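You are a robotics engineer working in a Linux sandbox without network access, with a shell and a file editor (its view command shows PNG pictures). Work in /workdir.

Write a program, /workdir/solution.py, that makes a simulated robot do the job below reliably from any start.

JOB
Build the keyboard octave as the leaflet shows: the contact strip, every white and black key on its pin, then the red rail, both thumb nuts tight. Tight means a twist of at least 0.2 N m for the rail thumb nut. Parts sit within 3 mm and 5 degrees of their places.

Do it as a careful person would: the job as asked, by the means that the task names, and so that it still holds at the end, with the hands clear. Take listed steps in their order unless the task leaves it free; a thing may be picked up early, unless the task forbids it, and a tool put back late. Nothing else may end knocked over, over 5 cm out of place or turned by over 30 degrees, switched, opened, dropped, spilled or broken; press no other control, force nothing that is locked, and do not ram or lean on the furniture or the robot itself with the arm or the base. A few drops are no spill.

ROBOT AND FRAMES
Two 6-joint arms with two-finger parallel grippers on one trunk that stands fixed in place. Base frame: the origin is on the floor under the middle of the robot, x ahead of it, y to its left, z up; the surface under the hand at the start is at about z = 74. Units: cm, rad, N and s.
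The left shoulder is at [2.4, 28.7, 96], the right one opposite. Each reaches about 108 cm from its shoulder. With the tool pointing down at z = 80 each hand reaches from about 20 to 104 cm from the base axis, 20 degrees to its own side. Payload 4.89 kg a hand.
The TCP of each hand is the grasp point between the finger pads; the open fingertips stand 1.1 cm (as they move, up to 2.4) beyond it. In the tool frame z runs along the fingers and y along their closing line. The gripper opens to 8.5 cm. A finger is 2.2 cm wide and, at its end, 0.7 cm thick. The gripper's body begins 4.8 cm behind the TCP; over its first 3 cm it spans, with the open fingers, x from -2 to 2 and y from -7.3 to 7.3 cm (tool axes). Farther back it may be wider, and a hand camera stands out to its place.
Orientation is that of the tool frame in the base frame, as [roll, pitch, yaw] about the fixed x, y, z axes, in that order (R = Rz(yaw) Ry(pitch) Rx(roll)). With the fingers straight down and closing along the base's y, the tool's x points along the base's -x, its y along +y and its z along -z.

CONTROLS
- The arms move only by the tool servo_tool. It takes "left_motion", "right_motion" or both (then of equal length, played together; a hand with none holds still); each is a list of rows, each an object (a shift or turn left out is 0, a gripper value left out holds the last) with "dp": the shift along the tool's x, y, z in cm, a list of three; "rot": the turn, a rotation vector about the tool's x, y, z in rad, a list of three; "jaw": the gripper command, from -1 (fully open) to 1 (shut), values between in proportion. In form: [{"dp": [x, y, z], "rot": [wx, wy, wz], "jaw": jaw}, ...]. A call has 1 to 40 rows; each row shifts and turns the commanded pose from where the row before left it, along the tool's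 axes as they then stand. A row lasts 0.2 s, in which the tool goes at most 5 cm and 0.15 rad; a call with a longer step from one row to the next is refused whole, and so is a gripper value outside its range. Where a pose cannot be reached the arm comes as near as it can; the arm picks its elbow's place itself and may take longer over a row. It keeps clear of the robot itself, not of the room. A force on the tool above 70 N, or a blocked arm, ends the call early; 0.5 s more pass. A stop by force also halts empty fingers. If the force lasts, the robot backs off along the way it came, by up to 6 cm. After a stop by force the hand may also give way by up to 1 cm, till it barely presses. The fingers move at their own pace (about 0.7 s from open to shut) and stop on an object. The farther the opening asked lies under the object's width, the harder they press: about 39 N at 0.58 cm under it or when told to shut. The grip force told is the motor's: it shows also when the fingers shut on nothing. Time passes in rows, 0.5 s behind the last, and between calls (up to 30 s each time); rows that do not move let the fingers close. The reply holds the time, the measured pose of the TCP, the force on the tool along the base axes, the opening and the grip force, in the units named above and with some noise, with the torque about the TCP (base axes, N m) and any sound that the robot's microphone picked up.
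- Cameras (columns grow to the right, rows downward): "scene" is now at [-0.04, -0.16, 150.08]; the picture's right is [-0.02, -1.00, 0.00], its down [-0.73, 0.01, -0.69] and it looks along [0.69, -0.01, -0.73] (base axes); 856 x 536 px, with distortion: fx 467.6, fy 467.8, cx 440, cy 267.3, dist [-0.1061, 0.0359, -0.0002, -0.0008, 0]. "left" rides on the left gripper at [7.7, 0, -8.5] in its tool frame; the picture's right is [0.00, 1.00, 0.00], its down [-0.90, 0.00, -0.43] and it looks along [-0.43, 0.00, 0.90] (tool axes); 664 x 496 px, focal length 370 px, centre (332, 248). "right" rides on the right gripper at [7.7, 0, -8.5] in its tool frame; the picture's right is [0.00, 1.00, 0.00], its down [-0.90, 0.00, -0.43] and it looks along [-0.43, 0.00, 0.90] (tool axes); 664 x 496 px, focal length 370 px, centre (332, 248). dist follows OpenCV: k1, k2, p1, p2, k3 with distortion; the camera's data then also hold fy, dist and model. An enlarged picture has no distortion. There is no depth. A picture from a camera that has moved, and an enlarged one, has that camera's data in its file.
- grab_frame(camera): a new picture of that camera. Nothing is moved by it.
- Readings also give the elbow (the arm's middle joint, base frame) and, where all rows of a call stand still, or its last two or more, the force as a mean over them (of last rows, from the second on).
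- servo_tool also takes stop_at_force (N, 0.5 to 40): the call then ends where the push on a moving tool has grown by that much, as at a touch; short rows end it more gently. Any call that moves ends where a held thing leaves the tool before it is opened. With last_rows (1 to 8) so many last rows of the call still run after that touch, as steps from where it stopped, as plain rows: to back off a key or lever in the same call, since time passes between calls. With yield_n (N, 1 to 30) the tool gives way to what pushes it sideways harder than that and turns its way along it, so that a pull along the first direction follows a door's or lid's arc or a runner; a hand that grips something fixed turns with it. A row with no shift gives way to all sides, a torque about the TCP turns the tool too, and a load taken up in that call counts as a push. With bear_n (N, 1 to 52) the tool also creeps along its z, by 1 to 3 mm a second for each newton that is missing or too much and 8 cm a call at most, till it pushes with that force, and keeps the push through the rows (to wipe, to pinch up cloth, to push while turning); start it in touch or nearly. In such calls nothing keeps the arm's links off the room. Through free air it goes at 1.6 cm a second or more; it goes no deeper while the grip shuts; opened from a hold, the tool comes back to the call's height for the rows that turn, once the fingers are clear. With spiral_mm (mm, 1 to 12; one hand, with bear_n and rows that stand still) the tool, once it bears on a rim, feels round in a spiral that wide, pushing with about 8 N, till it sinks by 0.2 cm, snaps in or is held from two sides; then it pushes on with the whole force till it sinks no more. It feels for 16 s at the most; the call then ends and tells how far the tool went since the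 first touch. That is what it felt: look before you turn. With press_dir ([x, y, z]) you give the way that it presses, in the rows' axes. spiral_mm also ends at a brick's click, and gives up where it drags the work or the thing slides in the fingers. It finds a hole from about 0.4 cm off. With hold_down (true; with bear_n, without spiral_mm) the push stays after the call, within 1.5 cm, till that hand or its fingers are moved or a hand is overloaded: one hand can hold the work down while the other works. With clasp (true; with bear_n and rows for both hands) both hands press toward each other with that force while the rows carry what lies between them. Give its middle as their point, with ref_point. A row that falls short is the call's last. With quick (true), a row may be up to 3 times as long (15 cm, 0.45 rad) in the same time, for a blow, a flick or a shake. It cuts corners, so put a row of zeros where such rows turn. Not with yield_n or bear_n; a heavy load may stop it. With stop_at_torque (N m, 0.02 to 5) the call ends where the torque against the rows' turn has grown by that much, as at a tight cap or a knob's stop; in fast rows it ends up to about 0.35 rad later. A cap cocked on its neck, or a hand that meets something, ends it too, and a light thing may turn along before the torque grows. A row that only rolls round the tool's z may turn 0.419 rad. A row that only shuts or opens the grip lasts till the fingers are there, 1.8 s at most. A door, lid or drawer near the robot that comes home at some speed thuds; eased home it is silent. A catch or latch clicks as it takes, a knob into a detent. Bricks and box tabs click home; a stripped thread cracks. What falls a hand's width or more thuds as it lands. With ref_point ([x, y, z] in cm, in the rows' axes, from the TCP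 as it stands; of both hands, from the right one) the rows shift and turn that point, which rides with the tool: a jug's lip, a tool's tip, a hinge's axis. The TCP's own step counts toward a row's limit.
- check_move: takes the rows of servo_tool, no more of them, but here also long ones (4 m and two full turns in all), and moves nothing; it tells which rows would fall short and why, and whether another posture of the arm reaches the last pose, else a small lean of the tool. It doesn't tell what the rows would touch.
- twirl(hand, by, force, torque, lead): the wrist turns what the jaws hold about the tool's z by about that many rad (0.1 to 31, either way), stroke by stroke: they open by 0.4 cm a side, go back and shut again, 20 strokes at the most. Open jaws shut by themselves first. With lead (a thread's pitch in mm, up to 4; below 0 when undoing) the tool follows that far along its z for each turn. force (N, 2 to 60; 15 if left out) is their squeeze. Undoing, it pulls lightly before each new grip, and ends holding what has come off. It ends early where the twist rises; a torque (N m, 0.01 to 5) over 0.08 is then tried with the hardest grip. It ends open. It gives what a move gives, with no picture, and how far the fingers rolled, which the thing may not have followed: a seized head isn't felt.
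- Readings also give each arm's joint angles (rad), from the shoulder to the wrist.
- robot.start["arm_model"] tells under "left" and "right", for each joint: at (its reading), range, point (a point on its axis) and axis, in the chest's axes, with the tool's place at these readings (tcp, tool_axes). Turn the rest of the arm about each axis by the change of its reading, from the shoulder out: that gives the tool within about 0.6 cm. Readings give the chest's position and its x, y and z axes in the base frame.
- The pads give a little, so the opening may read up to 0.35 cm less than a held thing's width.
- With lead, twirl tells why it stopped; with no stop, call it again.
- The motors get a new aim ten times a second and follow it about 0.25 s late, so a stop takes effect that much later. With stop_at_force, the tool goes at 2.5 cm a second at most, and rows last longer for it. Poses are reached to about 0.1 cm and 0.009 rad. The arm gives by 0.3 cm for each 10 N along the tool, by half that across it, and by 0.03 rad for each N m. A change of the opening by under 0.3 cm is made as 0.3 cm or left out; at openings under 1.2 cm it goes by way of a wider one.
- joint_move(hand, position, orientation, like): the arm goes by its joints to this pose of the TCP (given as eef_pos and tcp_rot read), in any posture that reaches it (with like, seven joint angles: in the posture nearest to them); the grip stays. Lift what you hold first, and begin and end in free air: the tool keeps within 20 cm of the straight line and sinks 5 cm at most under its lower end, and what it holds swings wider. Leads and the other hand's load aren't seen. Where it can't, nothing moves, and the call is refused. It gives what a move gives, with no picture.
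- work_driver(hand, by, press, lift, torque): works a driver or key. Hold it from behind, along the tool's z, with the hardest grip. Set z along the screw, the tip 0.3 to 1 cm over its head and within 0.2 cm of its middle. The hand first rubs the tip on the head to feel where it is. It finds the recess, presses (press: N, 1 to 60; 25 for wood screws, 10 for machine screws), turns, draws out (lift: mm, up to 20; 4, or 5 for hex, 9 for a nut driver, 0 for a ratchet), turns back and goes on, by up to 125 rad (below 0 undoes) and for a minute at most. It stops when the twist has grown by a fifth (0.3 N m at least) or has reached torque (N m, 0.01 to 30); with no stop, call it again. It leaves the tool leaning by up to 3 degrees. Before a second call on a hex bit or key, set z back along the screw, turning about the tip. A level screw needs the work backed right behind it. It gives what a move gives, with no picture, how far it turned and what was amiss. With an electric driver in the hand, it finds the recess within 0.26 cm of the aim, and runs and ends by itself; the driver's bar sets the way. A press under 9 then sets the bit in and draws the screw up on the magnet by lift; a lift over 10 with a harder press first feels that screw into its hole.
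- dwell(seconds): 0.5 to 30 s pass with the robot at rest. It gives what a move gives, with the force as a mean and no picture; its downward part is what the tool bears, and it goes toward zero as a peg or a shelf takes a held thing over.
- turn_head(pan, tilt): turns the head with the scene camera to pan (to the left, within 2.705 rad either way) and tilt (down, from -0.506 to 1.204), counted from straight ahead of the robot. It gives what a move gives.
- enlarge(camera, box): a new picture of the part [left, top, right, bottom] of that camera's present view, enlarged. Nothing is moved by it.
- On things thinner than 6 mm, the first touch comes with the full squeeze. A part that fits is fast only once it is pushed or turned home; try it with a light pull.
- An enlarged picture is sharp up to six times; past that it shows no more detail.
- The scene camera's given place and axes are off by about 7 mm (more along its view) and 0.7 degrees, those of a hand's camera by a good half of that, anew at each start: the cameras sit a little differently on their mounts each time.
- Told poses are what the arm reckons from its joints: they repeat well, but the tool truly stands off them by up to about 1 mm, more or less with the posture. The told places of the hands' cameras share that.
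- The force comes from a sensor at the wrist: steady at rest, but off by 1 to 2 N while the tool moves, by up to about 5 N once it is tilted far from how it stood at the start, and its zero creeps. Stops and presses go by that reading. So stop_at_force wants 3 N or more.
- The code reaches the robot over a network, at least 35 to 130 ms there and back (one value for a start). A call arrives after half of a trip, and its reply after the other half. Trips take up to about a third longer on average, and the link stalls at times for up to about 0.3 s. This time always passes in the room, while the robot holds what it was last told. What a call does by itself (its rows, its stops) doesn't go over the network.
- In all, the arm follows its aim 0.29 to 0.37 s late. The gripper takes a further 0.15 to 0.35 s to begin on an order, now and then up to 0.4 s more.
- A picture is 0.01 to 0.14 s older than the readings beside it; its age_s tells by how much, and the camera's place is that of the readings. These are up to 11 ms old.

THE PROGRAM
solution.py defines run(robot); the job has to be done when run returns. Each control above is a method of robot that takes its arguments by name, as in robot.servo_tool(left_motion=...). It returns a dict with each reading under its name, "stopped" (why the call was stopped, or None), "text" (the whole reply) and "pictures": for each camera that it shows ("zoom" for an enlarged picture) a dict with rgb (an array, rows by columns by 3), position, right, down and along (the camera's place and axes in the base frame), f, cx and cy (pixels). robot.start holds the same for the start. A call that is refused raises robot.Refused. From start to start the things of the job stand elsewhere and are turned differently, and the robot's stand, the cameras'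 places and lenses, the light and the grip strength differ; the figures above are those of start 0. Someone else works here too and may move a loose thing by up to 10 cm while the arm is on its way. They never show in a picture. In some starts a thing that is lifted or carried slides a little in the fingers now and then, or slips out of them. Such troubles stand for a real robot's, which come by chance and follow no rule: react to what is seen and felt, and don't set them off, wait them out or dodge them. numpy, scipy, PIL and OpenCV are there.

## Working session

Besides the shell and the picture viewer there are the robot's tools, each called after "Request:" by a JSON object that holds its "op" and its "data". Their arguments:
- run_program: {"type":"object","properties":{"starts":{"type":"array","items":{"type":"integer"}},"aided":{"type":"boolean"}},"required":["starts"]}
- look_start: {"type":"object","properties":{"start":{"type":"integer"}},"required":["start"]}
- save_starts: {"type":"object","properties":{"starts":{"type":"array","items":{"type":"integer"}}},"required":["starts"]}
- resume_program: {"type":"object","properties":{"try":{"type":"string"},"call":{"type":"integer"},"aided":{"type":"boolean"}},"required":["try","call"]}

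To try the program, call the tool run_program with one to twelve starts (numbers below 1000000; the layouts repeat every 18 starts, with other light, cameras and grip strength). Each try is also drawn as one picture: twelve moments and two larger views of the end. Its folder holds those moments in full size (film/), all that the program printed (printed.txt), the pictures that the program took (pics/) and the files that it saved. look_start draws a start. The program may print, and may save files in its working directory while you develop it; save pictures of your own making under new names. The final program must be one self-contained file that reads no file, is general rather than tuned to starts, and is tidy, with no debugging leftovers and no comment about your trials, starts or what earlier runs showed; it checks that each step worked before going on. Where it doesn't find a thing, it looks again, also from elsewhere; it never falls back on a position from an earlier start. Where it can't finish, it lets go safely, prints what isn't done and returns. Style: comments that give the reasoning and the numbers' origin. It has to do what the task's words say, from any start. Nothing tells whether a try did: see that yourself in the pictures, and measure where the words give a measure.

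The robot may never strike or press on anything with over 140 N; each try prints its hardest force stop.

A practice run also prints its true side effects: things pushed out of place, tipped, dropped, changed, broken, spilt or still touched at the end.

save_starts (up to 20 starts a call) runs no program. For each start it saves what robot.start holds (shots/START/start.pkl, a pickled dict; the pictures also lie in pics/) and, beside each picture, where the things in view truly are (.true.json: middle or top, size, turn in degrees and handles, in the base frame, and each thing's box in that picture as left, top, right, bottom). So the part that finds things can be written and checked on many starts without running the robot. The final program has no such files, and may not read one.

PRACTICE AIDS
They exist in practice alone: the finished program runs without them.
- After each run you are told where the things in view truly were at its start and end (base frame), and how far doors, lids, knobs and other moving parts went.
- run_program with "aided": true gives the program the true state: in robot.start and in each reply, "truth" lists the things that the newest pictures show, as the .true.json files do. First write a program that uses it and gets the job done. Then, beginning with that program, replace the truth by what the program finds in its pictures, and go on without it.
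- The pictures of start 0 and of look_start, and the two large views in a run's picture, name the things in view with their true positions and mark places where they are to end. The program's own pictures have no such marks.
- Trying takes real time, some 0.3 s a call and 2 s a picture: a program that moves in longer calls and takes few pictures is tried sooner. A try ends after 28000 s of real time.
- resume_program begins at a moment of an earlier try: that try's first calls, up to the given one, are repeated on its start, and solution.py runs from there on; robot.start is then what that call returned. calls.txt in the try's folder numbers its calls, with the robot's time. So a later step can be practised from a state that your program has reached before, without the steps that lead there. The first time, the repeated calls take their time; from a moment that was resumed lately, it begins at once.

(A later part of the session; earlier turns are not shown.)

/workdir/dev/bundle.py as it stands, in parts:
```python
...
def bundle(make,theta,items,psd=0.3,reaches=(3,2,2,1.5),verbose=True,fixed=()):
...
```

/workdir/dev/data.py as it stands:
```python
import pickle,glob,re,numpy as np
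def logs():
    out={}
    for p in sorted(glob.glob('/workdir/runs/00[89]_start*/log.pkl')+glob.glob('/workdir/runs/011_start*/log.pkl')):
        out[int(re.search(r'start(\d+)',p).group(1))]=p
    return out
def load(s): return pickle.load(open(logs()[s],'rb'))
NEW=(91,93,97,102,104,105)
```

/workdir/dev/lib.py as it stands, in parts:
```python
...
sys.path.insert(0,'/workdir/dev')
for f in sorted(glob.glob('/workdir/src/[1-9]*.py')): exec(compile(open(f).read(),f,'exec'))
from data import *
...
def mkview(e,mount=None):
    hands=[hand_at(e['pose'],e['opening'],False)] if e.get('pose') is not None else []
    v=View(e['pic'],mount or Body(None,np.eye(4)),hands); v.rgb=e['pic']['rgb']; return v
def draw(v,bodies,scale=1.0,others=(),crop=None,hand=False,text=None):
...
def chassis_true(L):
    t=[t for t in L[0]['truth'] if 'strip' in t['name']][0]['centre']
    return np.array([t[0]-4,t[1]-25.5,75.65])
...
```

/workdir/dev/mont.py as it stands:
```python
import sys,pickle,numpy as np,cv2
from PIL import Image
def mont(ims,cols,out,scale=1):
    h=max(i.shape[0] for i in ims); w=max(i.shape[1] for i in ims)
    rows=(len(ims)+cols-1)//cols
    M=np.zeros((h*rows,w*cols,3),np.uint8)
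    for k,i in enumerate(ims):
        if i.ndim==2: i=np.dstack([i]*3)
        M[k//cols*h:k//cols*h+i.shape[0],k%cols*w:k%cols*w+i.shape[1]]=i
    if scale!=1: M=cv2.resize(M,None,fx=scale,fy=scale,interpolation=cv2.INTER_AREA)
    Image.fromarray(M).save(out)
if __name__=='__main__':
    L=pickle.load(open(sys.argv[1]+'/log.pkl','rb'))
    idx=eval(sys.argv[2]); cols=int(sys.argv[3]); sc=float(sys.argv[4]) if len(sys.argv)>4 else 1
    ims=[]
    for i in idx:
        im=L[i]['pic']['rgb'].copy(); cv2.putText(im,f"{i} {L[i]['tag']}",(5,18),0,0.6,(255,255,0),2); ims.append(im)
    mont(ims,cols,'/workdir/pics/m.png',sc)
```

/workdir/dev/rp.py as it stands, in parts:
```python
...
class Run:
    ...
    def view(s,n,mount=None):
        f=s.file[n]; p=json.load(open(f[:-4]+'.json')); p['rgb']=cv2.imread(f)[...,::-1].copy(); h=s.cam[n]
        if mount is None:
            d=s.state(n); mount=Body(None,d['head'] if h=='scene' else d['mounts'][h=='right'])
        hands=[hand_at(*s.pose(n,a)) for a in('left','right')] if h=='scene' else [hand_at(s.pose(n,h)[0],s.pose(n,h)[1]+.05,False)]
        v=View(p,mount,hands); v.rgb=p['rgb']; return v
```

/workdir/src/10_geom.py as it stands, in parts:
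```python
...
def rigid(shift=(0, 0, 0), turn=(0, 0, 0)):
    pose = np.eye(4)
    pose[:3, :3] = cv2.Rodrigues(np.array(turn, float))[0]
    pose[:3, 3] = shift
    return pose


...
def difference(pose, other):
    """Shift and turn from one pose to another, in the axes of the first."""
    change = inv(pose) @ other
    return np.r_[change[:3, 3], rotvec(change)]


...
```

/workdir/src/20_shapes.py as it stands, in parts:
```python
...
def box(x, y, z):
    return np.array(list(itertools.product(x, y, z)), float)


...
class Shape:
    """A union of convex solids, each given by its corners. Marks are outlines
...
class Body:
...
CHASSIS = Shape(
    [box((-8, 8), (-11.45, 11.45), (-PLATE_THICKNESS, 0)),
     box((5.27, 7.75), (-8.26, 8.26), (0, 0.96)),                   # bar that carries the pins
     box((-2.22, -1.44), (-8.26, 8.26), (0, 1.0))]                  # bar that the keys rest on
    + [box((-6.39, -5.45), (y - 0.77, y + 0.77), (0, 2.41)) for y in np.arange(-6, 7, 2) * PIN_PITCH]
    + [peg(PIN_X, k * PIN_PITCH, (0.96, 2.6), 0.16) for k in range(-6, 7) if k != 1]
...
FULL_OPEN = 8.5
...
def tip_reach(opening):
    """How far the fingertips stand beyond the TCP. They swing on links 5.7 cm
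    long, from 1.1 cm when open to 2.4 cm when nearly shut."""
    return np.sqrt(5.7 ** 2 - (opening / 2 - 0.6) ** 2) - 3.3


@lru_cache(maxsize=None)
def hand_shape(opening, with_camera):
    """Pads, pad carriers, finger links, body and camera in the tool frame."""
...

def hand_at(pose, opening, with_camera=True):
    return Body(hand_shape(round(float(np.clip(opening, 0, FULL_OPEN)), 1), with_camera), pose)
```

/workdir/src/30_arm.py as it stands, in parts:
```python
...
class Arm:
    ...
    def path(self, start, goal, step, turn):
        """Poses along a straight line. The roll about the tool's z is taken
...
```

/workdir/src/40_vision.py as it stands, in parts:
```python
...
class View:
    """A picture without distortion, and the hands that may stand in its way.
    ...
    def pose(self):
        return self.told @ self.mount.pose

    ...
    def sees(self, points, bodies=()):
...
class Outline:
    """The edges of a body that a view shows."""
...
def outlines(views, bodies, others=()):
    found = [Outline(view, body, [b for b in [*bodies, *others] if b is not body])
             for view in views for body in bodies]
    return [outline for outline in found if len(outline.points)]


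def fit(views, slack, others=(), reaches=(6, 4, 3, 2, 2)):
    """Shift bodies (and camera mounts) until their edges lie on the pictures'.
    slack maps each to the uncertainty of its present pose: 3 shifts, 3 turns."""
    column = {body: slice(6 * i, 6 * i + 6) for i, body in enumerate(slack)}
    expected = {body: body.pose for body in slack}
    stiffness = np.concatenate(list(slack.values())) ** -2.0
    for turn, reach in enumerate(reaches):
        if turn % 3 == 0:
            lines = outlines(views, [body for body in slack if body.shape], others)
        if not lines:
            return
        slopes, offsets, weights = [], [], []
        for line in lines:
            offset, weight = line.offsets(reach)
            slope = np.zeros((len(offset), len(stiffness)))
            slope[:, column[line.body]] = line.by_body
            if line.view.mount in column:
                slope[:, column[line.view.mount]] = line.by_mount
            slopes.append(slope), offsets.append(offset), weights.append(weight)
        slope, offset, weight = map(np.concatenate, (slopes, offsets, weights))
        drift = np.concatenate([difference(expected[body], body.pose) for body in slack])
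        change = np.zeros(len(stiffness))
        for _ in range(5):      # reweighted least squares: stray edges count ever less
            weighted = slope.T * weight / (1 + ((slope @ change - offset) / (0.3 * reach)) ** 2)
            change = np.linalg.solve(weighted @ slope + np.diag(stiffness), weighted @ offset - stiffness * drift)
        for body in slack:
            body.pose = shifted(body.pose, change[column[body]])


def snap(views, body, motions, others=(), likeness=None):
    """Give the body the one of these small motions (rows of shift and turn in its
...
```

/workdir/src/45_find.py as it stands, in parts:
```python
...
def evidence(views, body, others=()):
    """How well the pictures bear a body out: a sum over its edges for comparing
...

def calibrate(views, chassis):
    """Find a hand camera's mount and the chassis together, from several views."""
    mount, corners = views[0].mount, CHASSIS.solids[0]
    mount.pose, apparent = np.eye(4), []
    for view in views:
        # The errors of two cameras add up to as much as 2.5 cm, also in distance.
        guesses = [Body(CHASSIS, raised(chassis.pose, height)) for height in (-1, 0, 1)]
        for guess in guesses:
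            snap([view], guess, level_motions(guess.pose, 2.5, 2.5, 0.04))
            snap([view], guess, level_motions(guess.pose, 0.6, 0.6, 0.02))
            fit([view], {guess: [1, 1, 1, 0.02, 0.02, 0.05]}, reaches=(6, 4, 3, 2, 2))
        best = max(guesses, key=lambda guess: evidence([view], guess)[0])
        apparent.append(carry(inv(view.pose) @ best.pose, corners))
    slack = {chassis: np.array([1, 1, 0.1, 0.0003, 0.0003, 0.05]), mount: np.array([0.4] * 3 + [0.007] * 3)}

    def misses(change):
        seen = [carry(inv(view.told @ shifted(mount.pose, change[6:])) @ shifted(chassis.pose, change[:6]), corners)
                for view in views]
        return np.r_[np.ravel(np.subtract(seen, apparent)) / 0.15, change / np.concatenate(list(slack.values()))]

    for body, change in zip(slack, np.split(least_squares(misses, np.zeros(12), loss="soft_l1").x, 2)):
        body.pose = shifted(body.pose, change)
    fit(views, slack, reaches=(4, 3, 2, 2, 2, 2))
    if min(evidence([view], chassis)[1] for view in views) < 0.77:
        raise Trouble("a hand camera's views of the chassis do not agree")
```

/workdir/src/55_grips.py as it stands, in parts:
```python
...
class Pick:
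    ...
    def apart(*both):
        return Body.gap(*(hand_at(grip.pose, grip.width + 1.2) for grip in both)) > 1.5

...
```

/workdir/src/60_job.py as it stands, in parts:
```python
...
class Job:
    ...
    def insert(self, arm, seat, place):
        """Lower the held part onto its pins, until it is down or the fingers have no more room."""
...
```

```bash
cd /workdir; cat > dev/b_pad2.py <<'E'
exec(open('/workdir/dev/lib.py').read()); exec(open('/workdir/dev/bundle.py').read())
def make(t,op):
    tip=tip_reach(op)+t['tip']; i=op/2+t['a']; o=i+t['w']
    return Shape([box((t['x']-.01,t['x']),(s*i,s*o),(tip-t['len'],tip)) for s in(-1,1)],spacing=.15)
cal=pickle.load(open('/workdir/dev/cal.pkl','rb'))
M=np.array([difference(np.eye(4),c[0]) for c in cal.values()]); print('mounts',M.mean(0)*[1,1,1,57,57,57],M.std(0)*[1,1,1,57,57,57])
print('chassis z',np.mean([c[1][2,3] for c in cal.values()]))
items=[]
for s in logs():
    L=load(s); cnt={}
    for e in L:
        if e.get('pose') is None or e['hand'] in cnt: continue
        cnt[e['hand']]=1; v=mkview(e); v.hands=[]; items.append(dict(view=v,pose=e['pose'],extra=round(e['opening'],2)))
for s in range(18):
    S=pickle.load(open('/workdir/shots/%d/start.pkl'%s,'rb'))
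    for h in('left','right'):
        P=rigid(S[h+'_eef_pos'],Rotation.from_euler('xyz',S[h+'_tcp_rot']).as_rotvec()); v=View(S['pictures'][h],Body(None,np.eye(4))); v.rgb=S['pictures'][h]['rgb']
        items.append(dict(view=v,pose=P,extra=round(S[h+'_grip_width'],2)))
T0=dict(a=.13,w=.5,tip=-.15,len=3.58,x=1.1)
g=box(*[np.linspace(-.7,.7,15)]*3)
for it in items:
    it['sd']=[.3,.3,.3,.005,.005,.005]; it['prior']=it['pose']; b=Body(make(T0,8.5),it['pose']); snap([it['view']],b,np.c_[g,0*g]); it['pose']=b.pose
th=bundle(make,T0,items,reaches=(6,4,3,2,2,1.5),fixed=['x'])
D=np.array([difference(i['prior'],i['pose']) for i in items]); print(D.mean(0),D.std(0))
print(np.sort([evidence([i['view']],i['body'])[1] for i in items])[:12])
mont([draw(i['view'],[i['body']],1.5)[380:620] for i in items[::9][:8]],2,'/workdir/pics/m.png')
E
OMP_NUM_THREADS=1 python dev/b_pad2.py
```

```text
mounts [-0.009 -0.017  0.071  0.022  0.018 -0.08 ] [0.259 0.268 0.415 0.261 0.243 0.28 ]
chassis z 75.63530330119067
74 views; med res 0.11 a=0.151(0.023) w=0.504(0.003) tip=-0.108(0.060) len=3.721(0.020)
[ 0.048  0.028  0.001 -0.    -0.001 -0.   ] [0.323 0.257 0.372 0.002 0.002 0.002]
[0.61  0.619 0.656 0.665 0.669 0.695 0.7   0.74  0.744 0.754 0.756 0.763]
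```

View /workdir/pics/m.png

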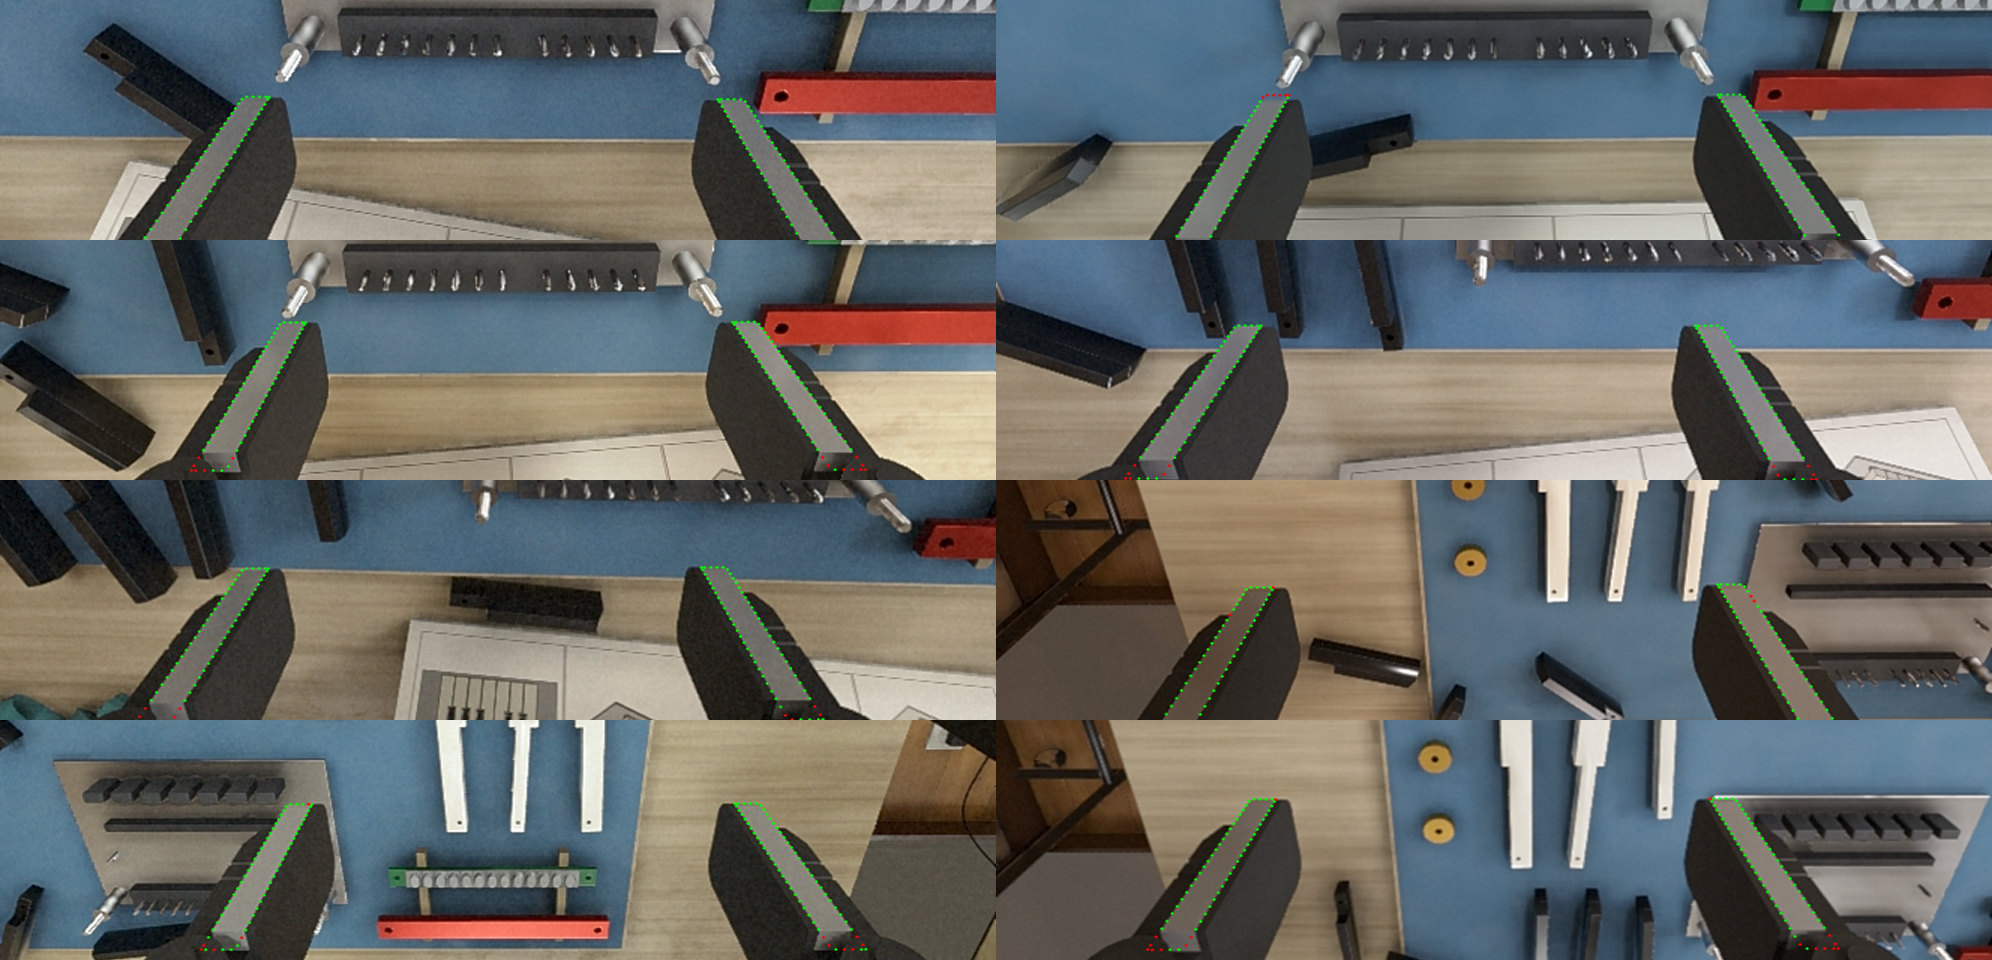

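```bash
cd /workdir; cat dev/t_cal.py dev/t_c3.py; python - <<'E'
import pickle,sys
sys.path.insert(0,'/workdir/dev')
from data import *
for s in (19,36,91):
    L=load(s); print(s,[(e['tag'],e.get('hand','')[:1] if e.get('hand') else '') for e in L])
E
```

```text
exec(open('/workdir/dev/lib.py').read())
out={}
for s in logs():
    L=load(s); C=chassis_true(L)
    for h in ('left','right'):
        m=Body(None,np.eye(4)); V=[mkview(e,m) for e in L if e['tag']=='calib' and e['hand']==h]
        ch=Body(CHASSIS,rigid(C+[.3,-.3,0])); t=time.time()
        calibrate(V,ch)
        r=np.concatenate([l.offsets(2)[0][l.offsets(2)[1]>0] for l in outlines(V,[ch])])
        print(s,h[0],difference(rigid(C),ch.pose)*[1,1,1,57,57,57],difference(np.eye(4),m.pose)*[1,1,1,57,57,57],np.round(evidence(V,ch)[1],2),np.median(abs(r)).round(2),round(time.time()-t,1))
        out[s,h]=(m.pose,ch.pose)
pickle.dump(out,open('/workdir/dev/cal.pkl','wb'))
exec(open('/workdir/dev/lib.py').read())
rng=np.random.default_rng(int(sys.argv[1])); h=sys.argv[2]
sets=[]
R=Run('013_start0'); m=Body(None,np.eye(4)); sets.append((0,[R.view(n,m) for n in ((7,9,11,13) if h=='left' else (16,18,20,22))],np.array([81,-1,75.65])))
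def gen():
    yield sets[0]
    for s in logs():
        L=load(s); m=Body(None,np.eye(4)); yield s,[mkview(e,m) for e in L if e['tag']=='calib' and e['hand']==h],chassis_true(L)
for s,V,C in gen():
    a=rng.uniform(0,6.28); ch=Body(CHASSIS,rigid(C+[1.8*np.cos(a),1.8*np.sin(a),0],(0,0,rng.normal()*.012))); t=time.time()
    try: calibrate(V,ch)
    except Trouble: print('FAIL',end=' ')
    print(s,h[0],len(V),difference(rigid(C),ch.pose)[:3].round(2),(difference(np.eye(4),V[0].mount.pose)*[1,1,1,57,57,57]).round(2),np.round([evidence([v],ch)[1] for v in V],2),round(time.time()-t,1),flush=True)
19 [('scene', 's'), ('all', 's'), ('tile', 's'), ('tile', 's'), ('tile', 's'), ('calib', 'l'), ('calib', 'l'), ('calib', 'l'), ('calib', 'l'), ('look contact strip', 'l'), ('look right notched white key', 'l'), ('calib', 'r'), ('calib', 'r'), ('calib', 'r'), ('calib', 'r'), ('look loose black key', 'r'), ('look twice notched white key', 'r'), ('look rail thumb nut', 'r'), ('look loose black key', 'r'), ('look loose black key', 'r'), ('look loose black key', 'r'), ('look loose black key', 'r'), ('look twice notched white key', 'r')]
36 [('scene', 's'), ('all', 's'), ('tile', 's'), ('tile', 's'), ('tile', 's'), ('calib', 'l'), ('calib', 'l'), ('calib', 'l'), ('calib', 'l'), ('look left notched white key', 'l'), ('look left notched white key', 'l'), ('look contact strip', 'l'), ('look right notched white key', 'l'), ('calib', 'r'), ('calib', 'r'), ('calib', 'r'), ('calib', 'r'), ('look twice notched white key', 'r'), ('look twice notched white key', 'r'), ('look rail thumb nut', 'r'), ('look loose black key', 'r'), ('look loose black key', 'r'), ('look loose black key', 'r'), ('look loose black key', 'r'), ('look loose black key', 'r')]
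91 [('scene', 's'), ('all', 's'), ('tile', 's'), ('tile', 's'), ('tile', 's'), ('calib', 'l'), ('calib', 'l'), ('calib', 'l'), ('calib', 'l'), ('pair right notched white key', 'l'), ('pair right notched white key', 'l'), ('calib', 'r'), ('calib', 'r'), ('calib', 'r'), ('calib', 'r'), ('pair loose black key', 'r'), ('pair loose black key', 'r'), ('pair twice notched white key', 'r'), ('pair twice notched white key', 'r'), ('pair loose black key', 'r'), ('pair loose black key', 'r'), ('pair loose black key', 'r'), ('pair loose black key', 'r'), ('pair loose black key', 'r'), ('pair loose black key', 'r'), ('pair loose black key', 'r'), ('pair loose black key', 'r'), ('pair twice notched white key', 'r'), ('pair twice notched white key', 'r')]
```

```bash
cd /workdir; python - <<'E'
def sub(p,a,b):
    p='/workdir/src/'+p; s=open(p).read(); assert s.count(a)==1,(p,a,s.count(a)); open(p,'w').write(s.replace(a,b))
sub('20_shapes.py','''def hand_at(pose''','''def pad_faces(opening):
    """The grey sides of the two pads, which the hand's own camera sees. Shut, their rubber is pressed thinner."""
    inner, tip = (opening / 2 + 0.135, tip_reach(opening) - 0.14) if opening > 0.5 else (0.077, tip_reach(0) - 0.17)
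    return Shape([box((1.09, 1.1), (side * inner, side * (inner + 0.495)), (tip - 3.5, tip)) for side in (-1, 1)],
                 spacing=0.15)


def hand_at(pose''')
sub('40_vision.py','''def fit(views, slack, others=(), reaches=(6, 4, 3, 2, 2)):
    """Shift bodies (and camera mounts) until their edges lie on the pictures'.
    slack maps each to the uncertainty of its present pose: 3 shifts, 3 turns."""''','''def fit(views, slack, others=(), reaches=(6, 4, 3, 2, 2), gauges=()):
    """Shift bodies (and camera mounts) until their edges lie on the pictures'. slack maps each to the
    uncertainty of its present pose: 3 shifts, 3 turns. Gauges are outlines of things whose place is known."""''')
sub('40_vision.py','''            lines = outlines(views, [body for body in slack if body.shape], others)
''','''            lines = [*outlines(views, [body for body in slack if body.shape], others), *gauges]
''')
sub('40_vision.py','''            slope[:, column[line.body]] = line.by_body
            if line.view.mount in column:
                slope[:, column[line.view.mount]] = line.by_mount
''','''            for body, by_it in ((line.body, line.by_body), (line.view.mount, line.by_mount)):
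                if body in column:
                    slope[:, column[body]] = by_it
''')
sub('45_find.py','''def calibrate(views, chassis):
    """Find a hand camera's mount and the chassis together, from several views."""
    mount, corners = views[0].mount, CHASSIS.solids[0]
    mount.pose, apparent = np.eye(4), []
''','''def calibrate(view, pads, views, chassis):
    """Find a hand camera's mount and the chassis together. A view of the open pads
    tells where the camera sits, and several views of the chassis how it is turned."""
    mount, corners, apparent = view.mount, CHASSIS.solids[0], []
    mount.pose, seen, shifts = np.eye(4), Body(pads.shape, pads.pose), box(*[np.linspace(-0.9, 0.9, 19)] * 3)
    for _ in range(2):
        snap([view], seen, np.c_[shifts, 0 * shifts])
    fit([view], {seen: [0.3] * 3 + [0.005] * 3})
    mount.pose = inv(view.told) @ pads.pose @ inv(seen.pose) @ view.told
    gauge = Outline(view, pads)
''')
sub('45_find.py','''mount: np.array([0.4] * 3 + [0.007] * 3)}''','''mount: np.array([0.1] * 3 + [0.007] * 3)}''')
sub('45_find.py','''    fit(views, slack, reaches=(4, 3, 2, 2, 2, 2))
''','''    fit(views, slack, reaches=(4, 3, 2, 2, 2, 2), gauges=[gauge] * 3)
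''')
E
cat > dev/t_cal.py <<'E'
exec(open('/workdir/dev/lib.py').read())
old=pickle.load(open('/workdir/dev/cal.pkl','rb')); out={}; rng=np.random.default_rng(0); D=[]
def gen():
    for name,C in(('014_start0',[81,-1,75.65]),('014_start5',[86,9,75.65])):
        R=Run(name)
        for h in('left','right'):
            m=Body(None,np.eye(4)); ns=[n for n in R.file if R.cam[n]==h][:4]; V=[R.view(n,m) for n in ns]
            p=json.load(open(R.d+'/pics/000_%s.json'%h)); p['rgb']=cv2.imread(R.d+'/pics/000_%s.png'%h)[...,::-1].copy(); v=View(p,m); v.rgb=p['rgb']
            yield name,h,v,Body(pad_faces(8.51),v.told@inv(V[0].told)@R.pose(ns[0],h)[0]),V,np.array(C)
    for s in logs():
        L=load(s)
        for h in('left','right'):
            m=Body(None,np.eye(4)); V=[mkview(e,m) for e in L if e['tag']=='calib' and e['hand']==h]; e=[e for e in L if e.get('hand')==h][-1]; v=mkview(e,m); v.hands=[]
            yield s,h,v,Body(pad_faces(e['opening']),e['pose']),V,chassis_true(L)
for s,h,v,pads,V,C in gen():
    a=rng.uniform(0,6.28); ch=Body(CHASSIS,rigid(C+[1.*np.cos(a),1.*np.sin(a),0],(0,0,rng.normal()*.012))); t=time.time()
    try: calibrate(v,pads,V,ch)
    except Trouble: print('FAIL',end=' ')
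    m=v.mount; b=Body(pads.shape,pads.pose); fit([v],{b:[.3]*3+[1e-4]*3}); d=difference(rigid(C),ch.pose)*[1,1,1,57,57,57]; D.append(np.r_[d,difference(np.eye(4),m.pose)*[1,1,1,57,57,57],difference(pads.pose,b.pose)[:3]])
    print(s,h[0],d[[0,1,2,5]].round(2),D[-1][6:12].round(2),'pads',D[-1][12:].round(2),'%.2f'%evidence([v],pads)[1],np.round([evidence([v],ch)[1] for v in V],2),round(time.time()-t,1),flush=True)
    out[s,h]=(m.pose,ch.pose)
print(np.mean(D,0),np.std(D,0),sep='\n')
pickle.dump(out,open('/workdir/dev/cal2.pkl','wb'))
E
OMP_NUM_THREADS=1 python dev/t_cal.py
```

```text
FAIL 014_start0 l [-0.13 -0.05  0.85 -0.25] [-0.3   0.6  -0.65 -0.38 -0.59  0.26] pads [ 0. -0. -0.] 0.43 [0.56 0.6  0.61 0.66] 1.8
FAIL 014_start0 r [ 0.08 -0.2   0.46 -0.03] [-0.33  0.48 -0.13 -0.05  0.05 -0.22] pads [0.   0.   0.05] 0.57 [0.62 0.59 0.61 0.63] 1.6
014_start5 l [ 0.09 -0.08  0.08 -0.05] [ 0.31  0.28 -0.09 -0.05 -0.41 -0.07] pads [ 0.   -0.   -0.01] 0.92 [0.94 0.95 0.97 0.89] 1.7
014_start5 r [-0.08  0.01  0.05 -0.07] [ 0.07 -0.4  -0.09  0.4   0.13 -0.24] pads [-0. -0.  0.] 0.78 [0.97 0.87 0.99 0.95] 1.8
19 l [ 0.11 -0.11 -0.01  0.03] [ 0.12 -0.14  0.35  0.22 -0.16 -0.31] pads [-0. -0. -0.] 0.91 [0.95 0.96 0.98 0.89] 1.7
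19 r [ 0.02 -0.19 -0.06 -0.26] [ 0.02  0.16 -0.57 -0.16 -0.56 -0.36] pads [-0.   -0.    0.13] 0.67 [0.98 0.97 0.98 0.88] 1.8
23 l [ 0.03 -0.12  0.04 -0.02] [ 0.47  0.08  0.3   0.31 -0.34 -0.33] pads [ 0.   -0.   -0.01] 0.92 [0.93 0.95 0.95 0.86] 1.8
23 r [-0.11 -0.07  0.08 -0.9 ] [ 0.18 -0.18  0.55  0.06 -0.56 -0.23] pads [-0.  0.  0.] 0.70 [0.99 0.98 0.98 0.93] 1.8
32 l [0.02 0.05 0.   0.04] [ 0.22  0.41  0.51  0.52  0.28 -0.15] pads [ 0.    0.   -0.01] 0.91 [0.94 0.92 0.94 0.88] 1.7
32 r [-0.05  0.05  0.01 -0.2 ] [-0.29 -0.29  0.69 -0.   -0.23  0.31] pads [-0.  0.  0.] 0.73 [0.94 0.93 0.96 0.89] 1.7
36 l [-0.03 -0.17 -0.03  0.12] [-0.09  0.13  0.06  0.29  0.55 -0.24] pads [ 0.    0.   -0.09] 0.86 [0.96 0.94 0.94 0.89] 1.7
36 r [ 0.01 -0.07 -0.11 -0.23] [-0.41  0.56  0.19 -0.34  0.13  0.11] pads [ 0. -0. -0.] 0.96 [0.84 0.86 0.87 0.85] 1.7
40 l [-0.01 -0.02  0.06 -0.26] [ 0.15 -0.27 -0.11  0.35  0.06  0.03] pads [ 0.01 -0.   -0.05] 0.91 [0.87 0.86 0.85 0.81] 1.7
40 r [ 0.12  0.15 -0.03 -0.06] [-0.24 -0.23 -0.04 -0.01  0.18  0.55] pads [-0.09  0.06  0.02] 0.47 [0.92 0.94 0.95 0.9 ] 1.7
44 l [ 0.14  0.13 -0.03  0.39] [-0.42 -0.44 -0.83  0.08  0.52  0.13] pads [ 0.12  0.08 -0.03] 0.69 [0.98 0.97 0.99 0.87] 1.7
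44 r [ 0.15 -0.04 -0.   -0.14] [-0.05 -0.37  0.16 -0.04 -0.3  -0.14] pads [-0.   -0.    0.01] 0.94 [0.9  0.92 0.95 0.83] 1.7
47 l [ 0.14  0.05  0.07 -0.35] [ 0.23 -0.53 -0.7   0.33  0.16  0.58] pads [ 0.    0.   -0.13] 0.84 [0.98 0.97 0.97 0.91] 1.7
47 r [ 0.17  0.01 -0.15 -0.07] [ 0.03 -0.04 -0.05 -0.15 -0.01  0.05] pads [-0. -0.  0.] 0.89 [0.91 0.91 0.92 0.85] 1.7
51 l [ 0.05  0.09  0.04 -0.05] [-0.03  0.03  0.63  0.29  0.37 -0.07] pads [ 0.    0.   -0.01] 0.96 [0.92 0.94 0.93 0.84] 1.8
FAIL 51 r [-0.06  0.08  0.43  0.23] [-0.54  0.56  0.17  0.48  0.79  0.36] pads [-0.   -0.   -0.06] 0.41 [0.65 0.63 0.66 0.67] 1.8
56 l [ 0.09 -0.11  0.05  0.08] [-0.23  0.5   0.54  0.03  0.04 -0.11] pads [ 0.   -0.   -0.05] 0.90 [0.87 0.89 0.91 0.85] 1.7
56 r [-0.03 -0.09  0.08 -0.17] [-0.42  0.19 -0.53  0.18 -0.16  0.34] pads [0. 0. 0.] 0.75 [0.92 0.95 0.96 0.93] 2.0
60 l [ 0.08 -0.11  0.06 -0.1 ] [-0.5   0.   -0.18 -0.12  0.23  0.  ] pads [-0.  0. -0.] 0.92 [0.94 0.96 0.96 0.9 ] 1.9
60 r [ 0.05 -0.2  -0.06 -0.17] [ 0.36  0.35  0.15  0.13 -0.5   0.15] pads [-0. -0.  0.] 0.66 [0.92 0.93 0.94 0.88] 2.1
66 l [ 0.14 -0.08  0.02 -0.03] [ 0.62 -0.06  0.4  -0.01 -0.03 -0.08] pads [-0. -0. -0.] 0.93 [0.95 0.93 0.95 0.87] 2.7
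66 r [ 0.03 -0.11 -0.01 -0.06] [-0.03  0.44 -0.08 -0.36 -0.15 -0.24] pads [ 0.11 -0.08 -0.12] 0.73 [0.91 0.93 0.95 0.9 ] 2.0
75 l [-0.03  0.07  0.06  0.25] [ 0.05 -0.14  0.   -0.03  0.25 -0.75] pads [-0.   -0.    0.01] 0.77 [0.94 0.94 0.93 0.89] 2.1
75 r [ 0.09  0.05 -0.05 -0.34] [-0.01  0.04  0.35 -0.06 -0.17 -0.01] pads [-0.    0.    0.01] 0.93 [0.93 0.92 0.94 0.9 ] 1.9
79 l [-0.07  0.   -0.03 -0.28] [-0.26  0.07  0.3   0.66 -0.47  0.32] pads [ 0.   -0.   -0.02] 0.92 [0.9  0.92 0.91 0.87] 1.9
79 r [-0.    0.12 -0.06  0.02] [-0.11 -0.12 -0.57  0.48  0.07  0.14] pads [ 0.    0.   -0.02] 0.93 [0.87 0.88 0.87 0.87] 2.0
102 l [ 0.03  0.08 -0.04 -0.  ] [-0.2   0.11 -0.39 -0.2   0.14  0.15] pads [ 0.    0.   -0.01] 0.93 [0.95 0.96 0.95 0.95] 2.0
102 r [ 0.13 -0.09  0.11 -0.24] [ 0.43 -0.01 -0.17 -0.21 -0.45  0.23] pads [-0.   -0.   -0.12] 0.84 [0.95 0.93 0.95 0.93] 2.0
104 l [ 0.01 -0.13  0.    0.04] [-0.14 -0.06 -0.08  0.04 -0.25 -0.1 ] pads [ 0. -0.  0.] 0.91 [0.98 0.96 0.98 0.92] 1.9
104 r [-0.11 -0.06 -0.04 -0.15] [-0.26 -0.22 -0.3  -0.4   0.1   0.31] pads [ 0.   -0.   -0.06] 0.88 [0.97 0.93 0.93 0.92] 1.9
105 l [-0.05 -0.15  0.01 -0.1 ] [-0.12 -0.2   0.11 -0.31  0.22 -0.16] pads [ 0.  0. -0.] 0.92 [0.92 0.93 0.92 0.89] 1.9
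105 r [-0.05  0.03 -0.09 -0.02] [0.02 0.4  0.1  0.54 0.06 0.2 ] pads [0.   0.   0.08] 0.95 [0.98 0.95 0.96 0.93] 2.0
91 l [ 0.02  0.04 -0.09 -0.05] [-0.12  0.47  0.53  0.34  0.15 -0.39] pads [ 0.    0.   -0.05] 0.89 [0.95 0.89 0.94 0.93] 2.8
91 r [ 0.12  0.04 -0.16 -0.11] [ 0.04  0.35  0.16 -0.46 -0.16 -0.06] pads [-0.11 -0.08  0.09] 0.52 [0.91 0.88 0.89 0.84] 3.1
93 l [ 0.02  0.03 -0.    0.01] [ 0.21 -0.44  0.51  0.26  0.35 -0.18] pads [ 0.    0.   -0.01] 0.96 [0.97 0.94 0.96 0.89] 2.3
93 r [ 0.06  0.19  0.   -0.  ] [ 0.33 -0.42  0.37 -0.17 -0.12  0.17] pads [-0.  0. -0.] 0.96 [0.97 0.96 0.97 0.93] 1.9
97 l [ 0.09  0.09 -0.03  0.03] [ 0.17  0.06 -0.04  0.21  0.36  0.19] pads [ 0.  0. -0.] 0.93 [0.96 0.88 0.94 0.9 ] 1.8
97 r [ 0.1   0.08 -0.04 -0.01] [ 0.08  0.16 -0.57  0.07 -0.13  0.15] pads [-0. -0.  0.] 0.92 [0.96 0.86 0.94 0.9 ] 1.9
[ 0.033 -0.018  0.035 -0.    -0.    -0.084 -0.023  0.044  0.023  0.065 -0.013  0.007  0.001 -0.001 -0.011]
[0.077 0.1   0.171 0.012 0.008 0.198 0.27  0.313 0.389 0.281 0.32  0.266 0.033 0.024 0.049]
```

```bash
cd /workdir; cat > dev/ed.py <<'E'
def sub(p,a,b):
    p='/workdir/src/'+p; s=open(p).read(); assert s.count(a)==1,(p,a,s.count(a)); open(p,'w').write(s.replace(a,b))
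def between(p,a,b,new):
    p='/workdir/src/'+p; s=open(p).read(); assert s.count(a)==1,(p,a,s.count(a)); i=s.index(a); j=s.index(b,i) if b else len(s); open(p,'w').write(s[:i]+new+s[j:])
E
cp src_old/45_find.py src/; cp src_old/20_shapes.py src/; python - <<'E'
exec(open('/workdir/dev/ed.py').read())
sub('20_shapes.py','''@lru_cache(maxsize=None)
def hand_shape''','''# The grey sides of the two open pads, which the hand's own camera sees.
PADS = Shape([box((1.09, 1.1), (side * 4.39, side * 4.89), tip_reach(FULL_OPEN) - np.array([0.14, 3.66]))
              for side in (-1, 1)], spacing=0.15)


@lru_cache(maxsize=None)
def hand_shape''')
sub('45_find.py','''    fit(views, slack, reaches=(4, 3, 2, 2, 2, 2))
''','''    fit(views, slack, reaches=(4, 3, 2))
    # The distant chassis leaves a shift of the camera and a turn of it alike; the hand's own pads tell them apart.
    fit(views, slack, reaches=(7, 5, 4, 3, 2, 2), gauges=[Outline(view, Body(PADS, view.hands[0].pose)) for view in views])
''')
E
cat > dev/t_cal.py <<'E'
exec(open('/workdir/dev/lib.py').read())
out={}; rng=np.random.default_rng(0); D=[]
def gen():
    for s in logs():
        L=load(s)
        for h in('left','right'):
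            m=Body(None,np.eye(4)); V=[mkview(e,m) for e in L if e['tag']=='calib' and e['hand']==h]
            yield s,h,V,chassis_true(L)
for s,h,V,C in gen():
    a=rng.uniform(0,6.28); ch=Body(CHASSIS,rigid(C+[1.*np.cos(a),1.*np.sin(a),0],(0,0,rng.normal()*.012))); t=time.time()
    try: calibrate(V,ch)
    except Trouble: print('FAIL',end=' ')
    v=V[0]; pads=Body(PADS,v.hands[0].pose); m=v.mount; b=Body(pads.shape,pads.pose); fit([v],{b:[.3]*3+[1e-4]*3}); d=difference(rigid(C),ch.pose)*[1,1,1,57,57,57]; D.append(np.r_[d,difference(np.eye(4),m.pose)*[1,1,1,57,57,57],difference(pads.pose,b.pose)[:3]])
    print(s,h[0],d[[0,1,2,5]].round(2),'pads',D[-1][12:].round(2),'%.2f'%evidence([v],pads)[1],np.round([evidence([v],ch)[1] for v in V],2),round(time.time()-t,1),flush=True)
    out[s,h]=(m.pose,ch.pose)
print(np.mean(D,0),np.std(D,0),sep='\n')
pickle.dump(out,open('/workdir/dev/cal2.pkl','wb'))
E
OMP_NUM_THREADS=1 python dev/t_cal.py
```

```text
19 l [ 0.11 -0.11 -0.04  0.02] pads [ 0.07 -0.06 -0.13] 0.59 [0.95 0.96 0.98 0.89] 2.1
19 r [ 0.04 -0.15 -0.17 -0.08] pads [-0.09 -0.08  0.13] 0.41 [0.98 0.97 0.98 0.89] 2.0
23 l [ 0.02 -0.11  0.07  0.07] pads [ 0.03  0.01 -0.24] 0.88 [0.94 0.95 0.94 0.86] 1.9
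23 r [-0.1  -0.   -0.1  -0.29] pads [ 0.14  0.04 -0.13] 0.37 [0.99 0.99 0.97 0.95] 2.0
32 l [0.02 0.06 0.03 0.11] pads [ 0.01  0.02 -0.14] 0.91 [0.94 0.92 0.94 0.88] 1.9
32 r [-0.04  0.04  0.02 -0.38] pads [ 0.09 -0.01 -0.14] 0.08 [0.93 0.93 0.95 0.88] 2.1
36 l [-0.03 -0.14  0.03  0.45] pads [ 0.06 -0.01 -0.18] 0.70 [0.96 0.94 0.93 0.89] 1.9
36 r [ 0.01 -0.06 -0.12 -0.11] pads [ 0.01 -0.03 -0.08] 1.00 [0.83 0.86 0.87 0.86] 2.0
40 l [-0.    0.01  0.12  0.12] pads [ 0.05  0.04 -0.26] 0.46 [0.87 0.85 0.86 0.82] 2.1
40 r [ 0.12  0.12  0.02 -0.48] pads [ 0.01  0.05 -0.2 ] 0.76 [0.93 0.94 0.95 0.89] 2.3
44 l [ 0.17  0.08 -0.16  0.11] pads [-0.08  0.05 -0.03] 0.58 [0.97 0.97 0.98 0.89] 2.0
44 r [ 0.15 -0.02 -0.19  0.02] pads [0.01 0.02 0.  ] 0.51 [0.9  0.92 0.94 0.86] 2.0
47 l [ 0.14  0.07  0.12 -0.09] pads [ 0.  -0.  -0.3] 0.87 [0.98 0.97 0.98 0.92] 2.0
47 r [ 0.17  0.02 -0.16 -0.02] pads [-0.06  0.06 -0.03] 0.52 [0.91 0.9  0.92 0.85] 2.0
51 l [0.05 0.11 0.07 0.15] pads [ 0.02  0.03 -0.11] 0.79 [0.92 0.93 0.93 0.84] 2.2
51 r [ 0.02  0.17 -0.04 -0.38] pads [ 0.02  0.03 -0.03] 0.93 [0.88 0.91 0.95 0.84] 1.9
56 l [ 0.09 -0.11  0.07  0.  ] pads [ 0.01 -0.01 -0.02] 0.92 [0.87 0.9  0.91 0.86] 2.5
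56 r [-0.03 -0.06  0.02  0.17] pads [ 0.07 -0.05 -0.16] 0.57 [0.92 0.95 0.96 0.94] 2.4
60 l [ 0.07 -0.11  0.06 -0.11] pads [ 0.01 -0.03 -0.1 ] 0.98 [0.94 0.95 0.96 0.89] 2.0
60 r [ 0.06 -0.21 -0.04 -0.3 ] pads [ 0.04 -0.13 -0.11] 0.39 [0.92 0.94 0.95 0.9 ] 1.9
66 l [ 0.15 -0.06  0.03  0.19] pads [-0.02 -0.   -0.18] 0.88 [0.95 0.93 0.95 0.88] 1.9
66 r [ 0.03 -0.1  -0.03  0.11] pads [ 0.04 -0.1  -0.11] 0.41 [0.91 0.93 0.95 0.9 ] 1.8
75 l [-0.02  0.03 -0.   -0.08] pads [-0.01  0.04 -0.13] 0.92 [0.94 0.93 0.92 0.88] 1.8
75 r [ 0.09  0.08 -0.1  -0.03] pads [ 0.02  0.12 -0.06] 0.31 [0.93 0.92 0.93 0.91] 1.9
79 l [-0.07  0.03  0.04  0.  ] pads [ 0.    0.01 -0.22] 0.88 [0.9  0.91 0.91 0.87] 1.8
79 r [-0.    0.1  -0.02 -0.25] pads [ 0.04 -0.03 -0.17] 0.67 [0.88 0.88 0.87 0.86] 1.8
102 l [ 0.    0.07  0.08 -0.03] pads [ 0.03  0.02 -0.27] 0.87 [0.95 0.96 0.96 0.95] 1.7
102 r [ 0.15 -0.1   0.02 -0.25] pads [ 0.03  0.02 -0.18] 0.91 [0.96 0.93 0.95 0.92] 1.9
104 l [ 0.02 -0.13 -0.02  0.04] pads [-0.02 -0.    0.1 ] 0.92 [0.98 0.96 0.98 0.93] 2.0
104 r [-0.12 -0.05  0.03 -0.12] pads [ 0.11 -0.03 -0.15] 0.47 [0.97 0.93 0.94 0.91] 2.0
105 l [-0.04 -0.14 -0.   -0.1 ] pads [-0.    0.   -0.13] 0.89 [0.92 0.92 0.91 0.87] 2.0
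105 r [-0.06  0.03 -0.08 -0.  ] pads [ 0.   -0.   -0.09] 0.96 [0.98 0.96 0.96 0.93] 1.7
91 l [ 0.01  0.04 -0.03 -0.04] pads [-0.   -0.   -0.18] 0.87 [0.95 0.91 0.94 0.93] 1.7
91 r [ 0.09  0.04 -0.07 -0.06] pads [-0.    0.06 -0.05] 0.90 [0.93 0.89 0.89 0.86] 1.8
93 l [-0.    0.02  0.06  0.03] pads [ 0.11  0.08 -0.09] 0.72 [0.96 0.96 0.97 0.85] 1.9
93 r [0.05 0.19 0.06 0.01] pads [ 0.09  0.07 -0.16] 0.67 [0.98 0.93 0.97 0.93] 1.9
97 l [ 0.09  0.09 -0.03  0.03] pads [-0.02 -0.02 -0.12] 0.87 [0.96 0.89 0.94 0.9 ] 1.9
97 r [ 0.13  0.07 -0.16 -0.03] pads [-0.01  0.01 -0.  ] 0.99 [0.96 0.85 0.94 0.89] 1.8
[ 0.04  -0.005 -0.016 -0.001 -0.003 -0.041 -0.019  0.017  0.074  0.082  0.02  -0.032  0.022  0.004 -0.117]
[0.075 0.096 0.081 0.014 0.008 0.176 0.26  0.289 0.406 0.28  0.253 0.348 0.048 0.049 0.091]
```

```bash
cd /workdir; python - <<'E'
exec(open('/workdir/dev/ed.py').read())
between('45_find.py','''    fit(views, slack, reaches=(4, 3, 2))
''','''    if min(evidence''','''    fit(views, slack, reaches=(4, 3, 2))
    # To the distant chassis a shift of the camera and a turn of it are much alike; the hand's own pads tell the shift.
    pads = [Outline(view, Body(PADS, view.hands[0].pose)) for view in views]
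    for _ in range(3):
        fit(views, {mount: [0.2] * 3 + [1e-5] * 3}, reaches=(7, 5, 3, 2), gauges=pads)
        fit(views, {chassis: slack[chassis], mount: [1e-4] * 3 + [0.007] * 3}, reaches=(4, 3, 2))
''')
E
OMP_NUM_THREADS=1 python dev/t_cal.py
```

```text
19 l [ 0.11 -0.15 -0.09 -0.59] pads [-0.05 -0.02  0.03] 0.67 [0.95 0.96 0.98 0.88] 2.3
19 r [ 0.05 -0.16 -0.23 -0.33] pads [ 0.03 -0.04 -0.  ] 0.55 [0.98 0.98 0.97 0.88] 2.5
23 l [ 0.01 -0.25 -0.21 -1.62] pads [ 0.04 -0.12 -0.1 ] 0.31 [0.94 0.95 0.94 0.9 ] 2.0
23 r [-0.11 -0.02 -0.05 -0.46] pads [ 0.14  0.02 -0.2 ] 0.18 [0.99 0.98 0.98 0.96] 2.1
32 l [ 0.03 -0.01 -0.11 -0.59] pads [ 0.   -0.02 -0.05] 0.97 [0.93 0.91 0.94 0.87] 2.0
32 r [-0.04  0.11 -0.04  0.5 ] pads [ 0.07  0.01 -0.08] 0.43 [0.93 0.93 0.94 0.88] 2.0
36 l [-0.04 -0.26 -0.16 -1.03] pads [ 0.06 -0.08 -0.11] 0.53 [0.96 0.92 0.92 0.9 ] 2.0
36 r [ 0.01  0.01 -0.24  0.7 ] pads [ 0.  -0.   0.1] 0.92 [0.83 0.84 0.87 0.87] 2.6
40 l [-0.01 -0.13 -0.26 -1.54] pads [ 0.   -0.09 -0.  ] 0.10 [0.87 0.87 0.84 0.79] 2.3
40 r [ 0.11  0.23 -0.14  0.9 ] pads [0.01 0.12 0.09] 0.19 [0.92 0.95 0.94 0.9 ] 1.9
44 l [ 0.16  0.17 -0.15  1.45] pads [0.04 0.05 0.  ] 0.31 [0.97 0.97 0.97 0.87] 2.1
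44 r [ 0.15 -0.05 -0.19 -0.45] pads [ 0.01  0.01 -0.  ] 0.49 [0.9  0.91 0.94 0.85] 2.0
47 l [ 0.13 -0.05 -0.21 -1.33] pads [ 0.01 -0.12 -0.09] 0.27 [0.98 0.93 0.97 0.88] 2.0
47 r [ 0.17 -0.03 -0.12 -0.6 ] pads [-0.05 -0.   -0.06] 0.50 [0.92 0.9  0.93 0.86] 2.0
51 l [ 0.05  0.06 -0.06 -0.33] pads [0.02 0.01 0.02] 0.93 [0.93 0.94 0.92 0.87] 2.7
51 r [ 0.02  0.23 -0.11  0.34] pads [ 0.02  0.04 -0.  ] 0.69 [0.88 0.9  0.94 0.83] 2.7
56 l [ 0.09 -0.19 -0.03 -1.06] pads [ 0.01 -0.04  0.02] 0.77 [0.87 0.89 0.9  0.85] 2.2
56 r [-0.03 -0.05 -0.02  0.23] pads [ 0.06 -0.05 -0.1 ] 0.56 [0.92 0.95 0.96 0.92] 2.7
60 l [ 0.07 -0.13  0.01 -0.35] pads [ 0.   -0.05 -0.07] 0.81 [0.94 0.96 0.96 0.88] 2.9
60 r [ 0.06 -0.21 -0.06 -0.33] pads [ 0.04 -0.13 -0.08] 0.38 [0.92 0.94 0.95 0.9 ] 2.0
66 l [ 0.14 -0.14 -0.1  -0.7 ] pads [ 0.07 -0.08 -0.09] 0.67 [0.95 0.91 0.95 0.87] 2.2
66 r [ 0.03 -0.08 -0.12  0.32] pads [ 0.02 -0.01 -0.04] 0.97 [0.91 0.93 0.94 0.9 ] 2.0
75 l [-0.03 -0.02 -0.18 -0.61] pads [-0.01 -0.    0.03] 0.94 [0.94 0.93 0.92 0.86] 3.0
75 r [ 0.09  0.07 -0.08 -0.13] pads [ 0.03  0.12 -0.07] 0.31 [0.93 0.91 0.93 0.92] 2.0
79 l [-0.09 -0.15 -0.35 -2.16] pads [-0.   -0.12  0.02] 0.14 [0.91 0.89 0.9  0.87] 2.5
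79 r [-0.01  0.21 -0.17  1.19] pads [0.04 0.02 0.11] 0.80 [0.87 0.87 0.86 0.86] 1.9
102 l [ 0.05  0.1  -0.14  0.06] pads [ 0.02  0.01 -0.  ] 0.97 [0.95 0.96 0.95 0.96] 2.0
102 r [ 0.18 -0.12 -0.11 -0.29] pads [ 0.03  0.02 -0.04] 0.97 [0.96 0.93 0.94 0.93] 2.0
104 l [ 0.04 -0.12 -0.12  0.08] pads [-0.02 -0.   -0.04] 0.95 [0.98 0.96 0.98 0.95] 1.9
104 r [-0.09 -0.06 -0.09 -0.2 ] pads [ 0.11 -0.03 -0.02] 0.45 [0.97 0.93 0.93 0.92] 2.0
105 l [-0.02 -0.13 -0.09 -0.1 ] pads [-0.    0.   -0.03] 0.97 [0.93 0.93 0.9  0.88] 1.9
105 r [-0.04  0.03 -0.18 -0.04] pads [-0.   -0.    0.01] 0.96 [0.98 0.96 0.96 0.94] 1.9
91 l [ 0.04  0.06 -0.21 -0.04] pads [-0.   -0.    0.02] 0.96 [0.97 0.89 0.93 0.94] 1.8
91 r [ 0.12  0.04 -0.21 -0.13] pads [-0.03 -0.01  0.04] 0.92 [0.93 0.88 0.9  0.86] 1.8
93 l [ 0.03  0.04 -0.11  0.05] pads [0.   0.01 0.02] 0.97 [0.97 0.88 0.96 0.89] 1.8
93 r [0.06 0.19 0.02 0.02] pads [ 0.09  0.07 -0.12] 0.62 [0.97 0.93 0.97 0.92] 1.8
97 l [ 0.11  0.1  -0.15  0.09] pads [-0.02 -0.02  0.02] 0.97 [0.97 0.84 0.93 0.91] 2.5
97 r [ 0.13  0.07 -0.16 -0.02] pads [-0.01  0.02  0.  ] 0.99 [0.96 0.86 0.94 0.9 ] 2.0
[ 0.046 -0.021 -0.132  0.003  0.005 -0.24   0.006 -0.029  0.198  0.101 -0.096  0.154  0.02  -0.014 -0.022]
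[0.075 0.131 0.077 0.029 0.02  0.721 0.315 0.293 0.403 0.293 0.542 0.597 0.039 0.057 0.063]
```

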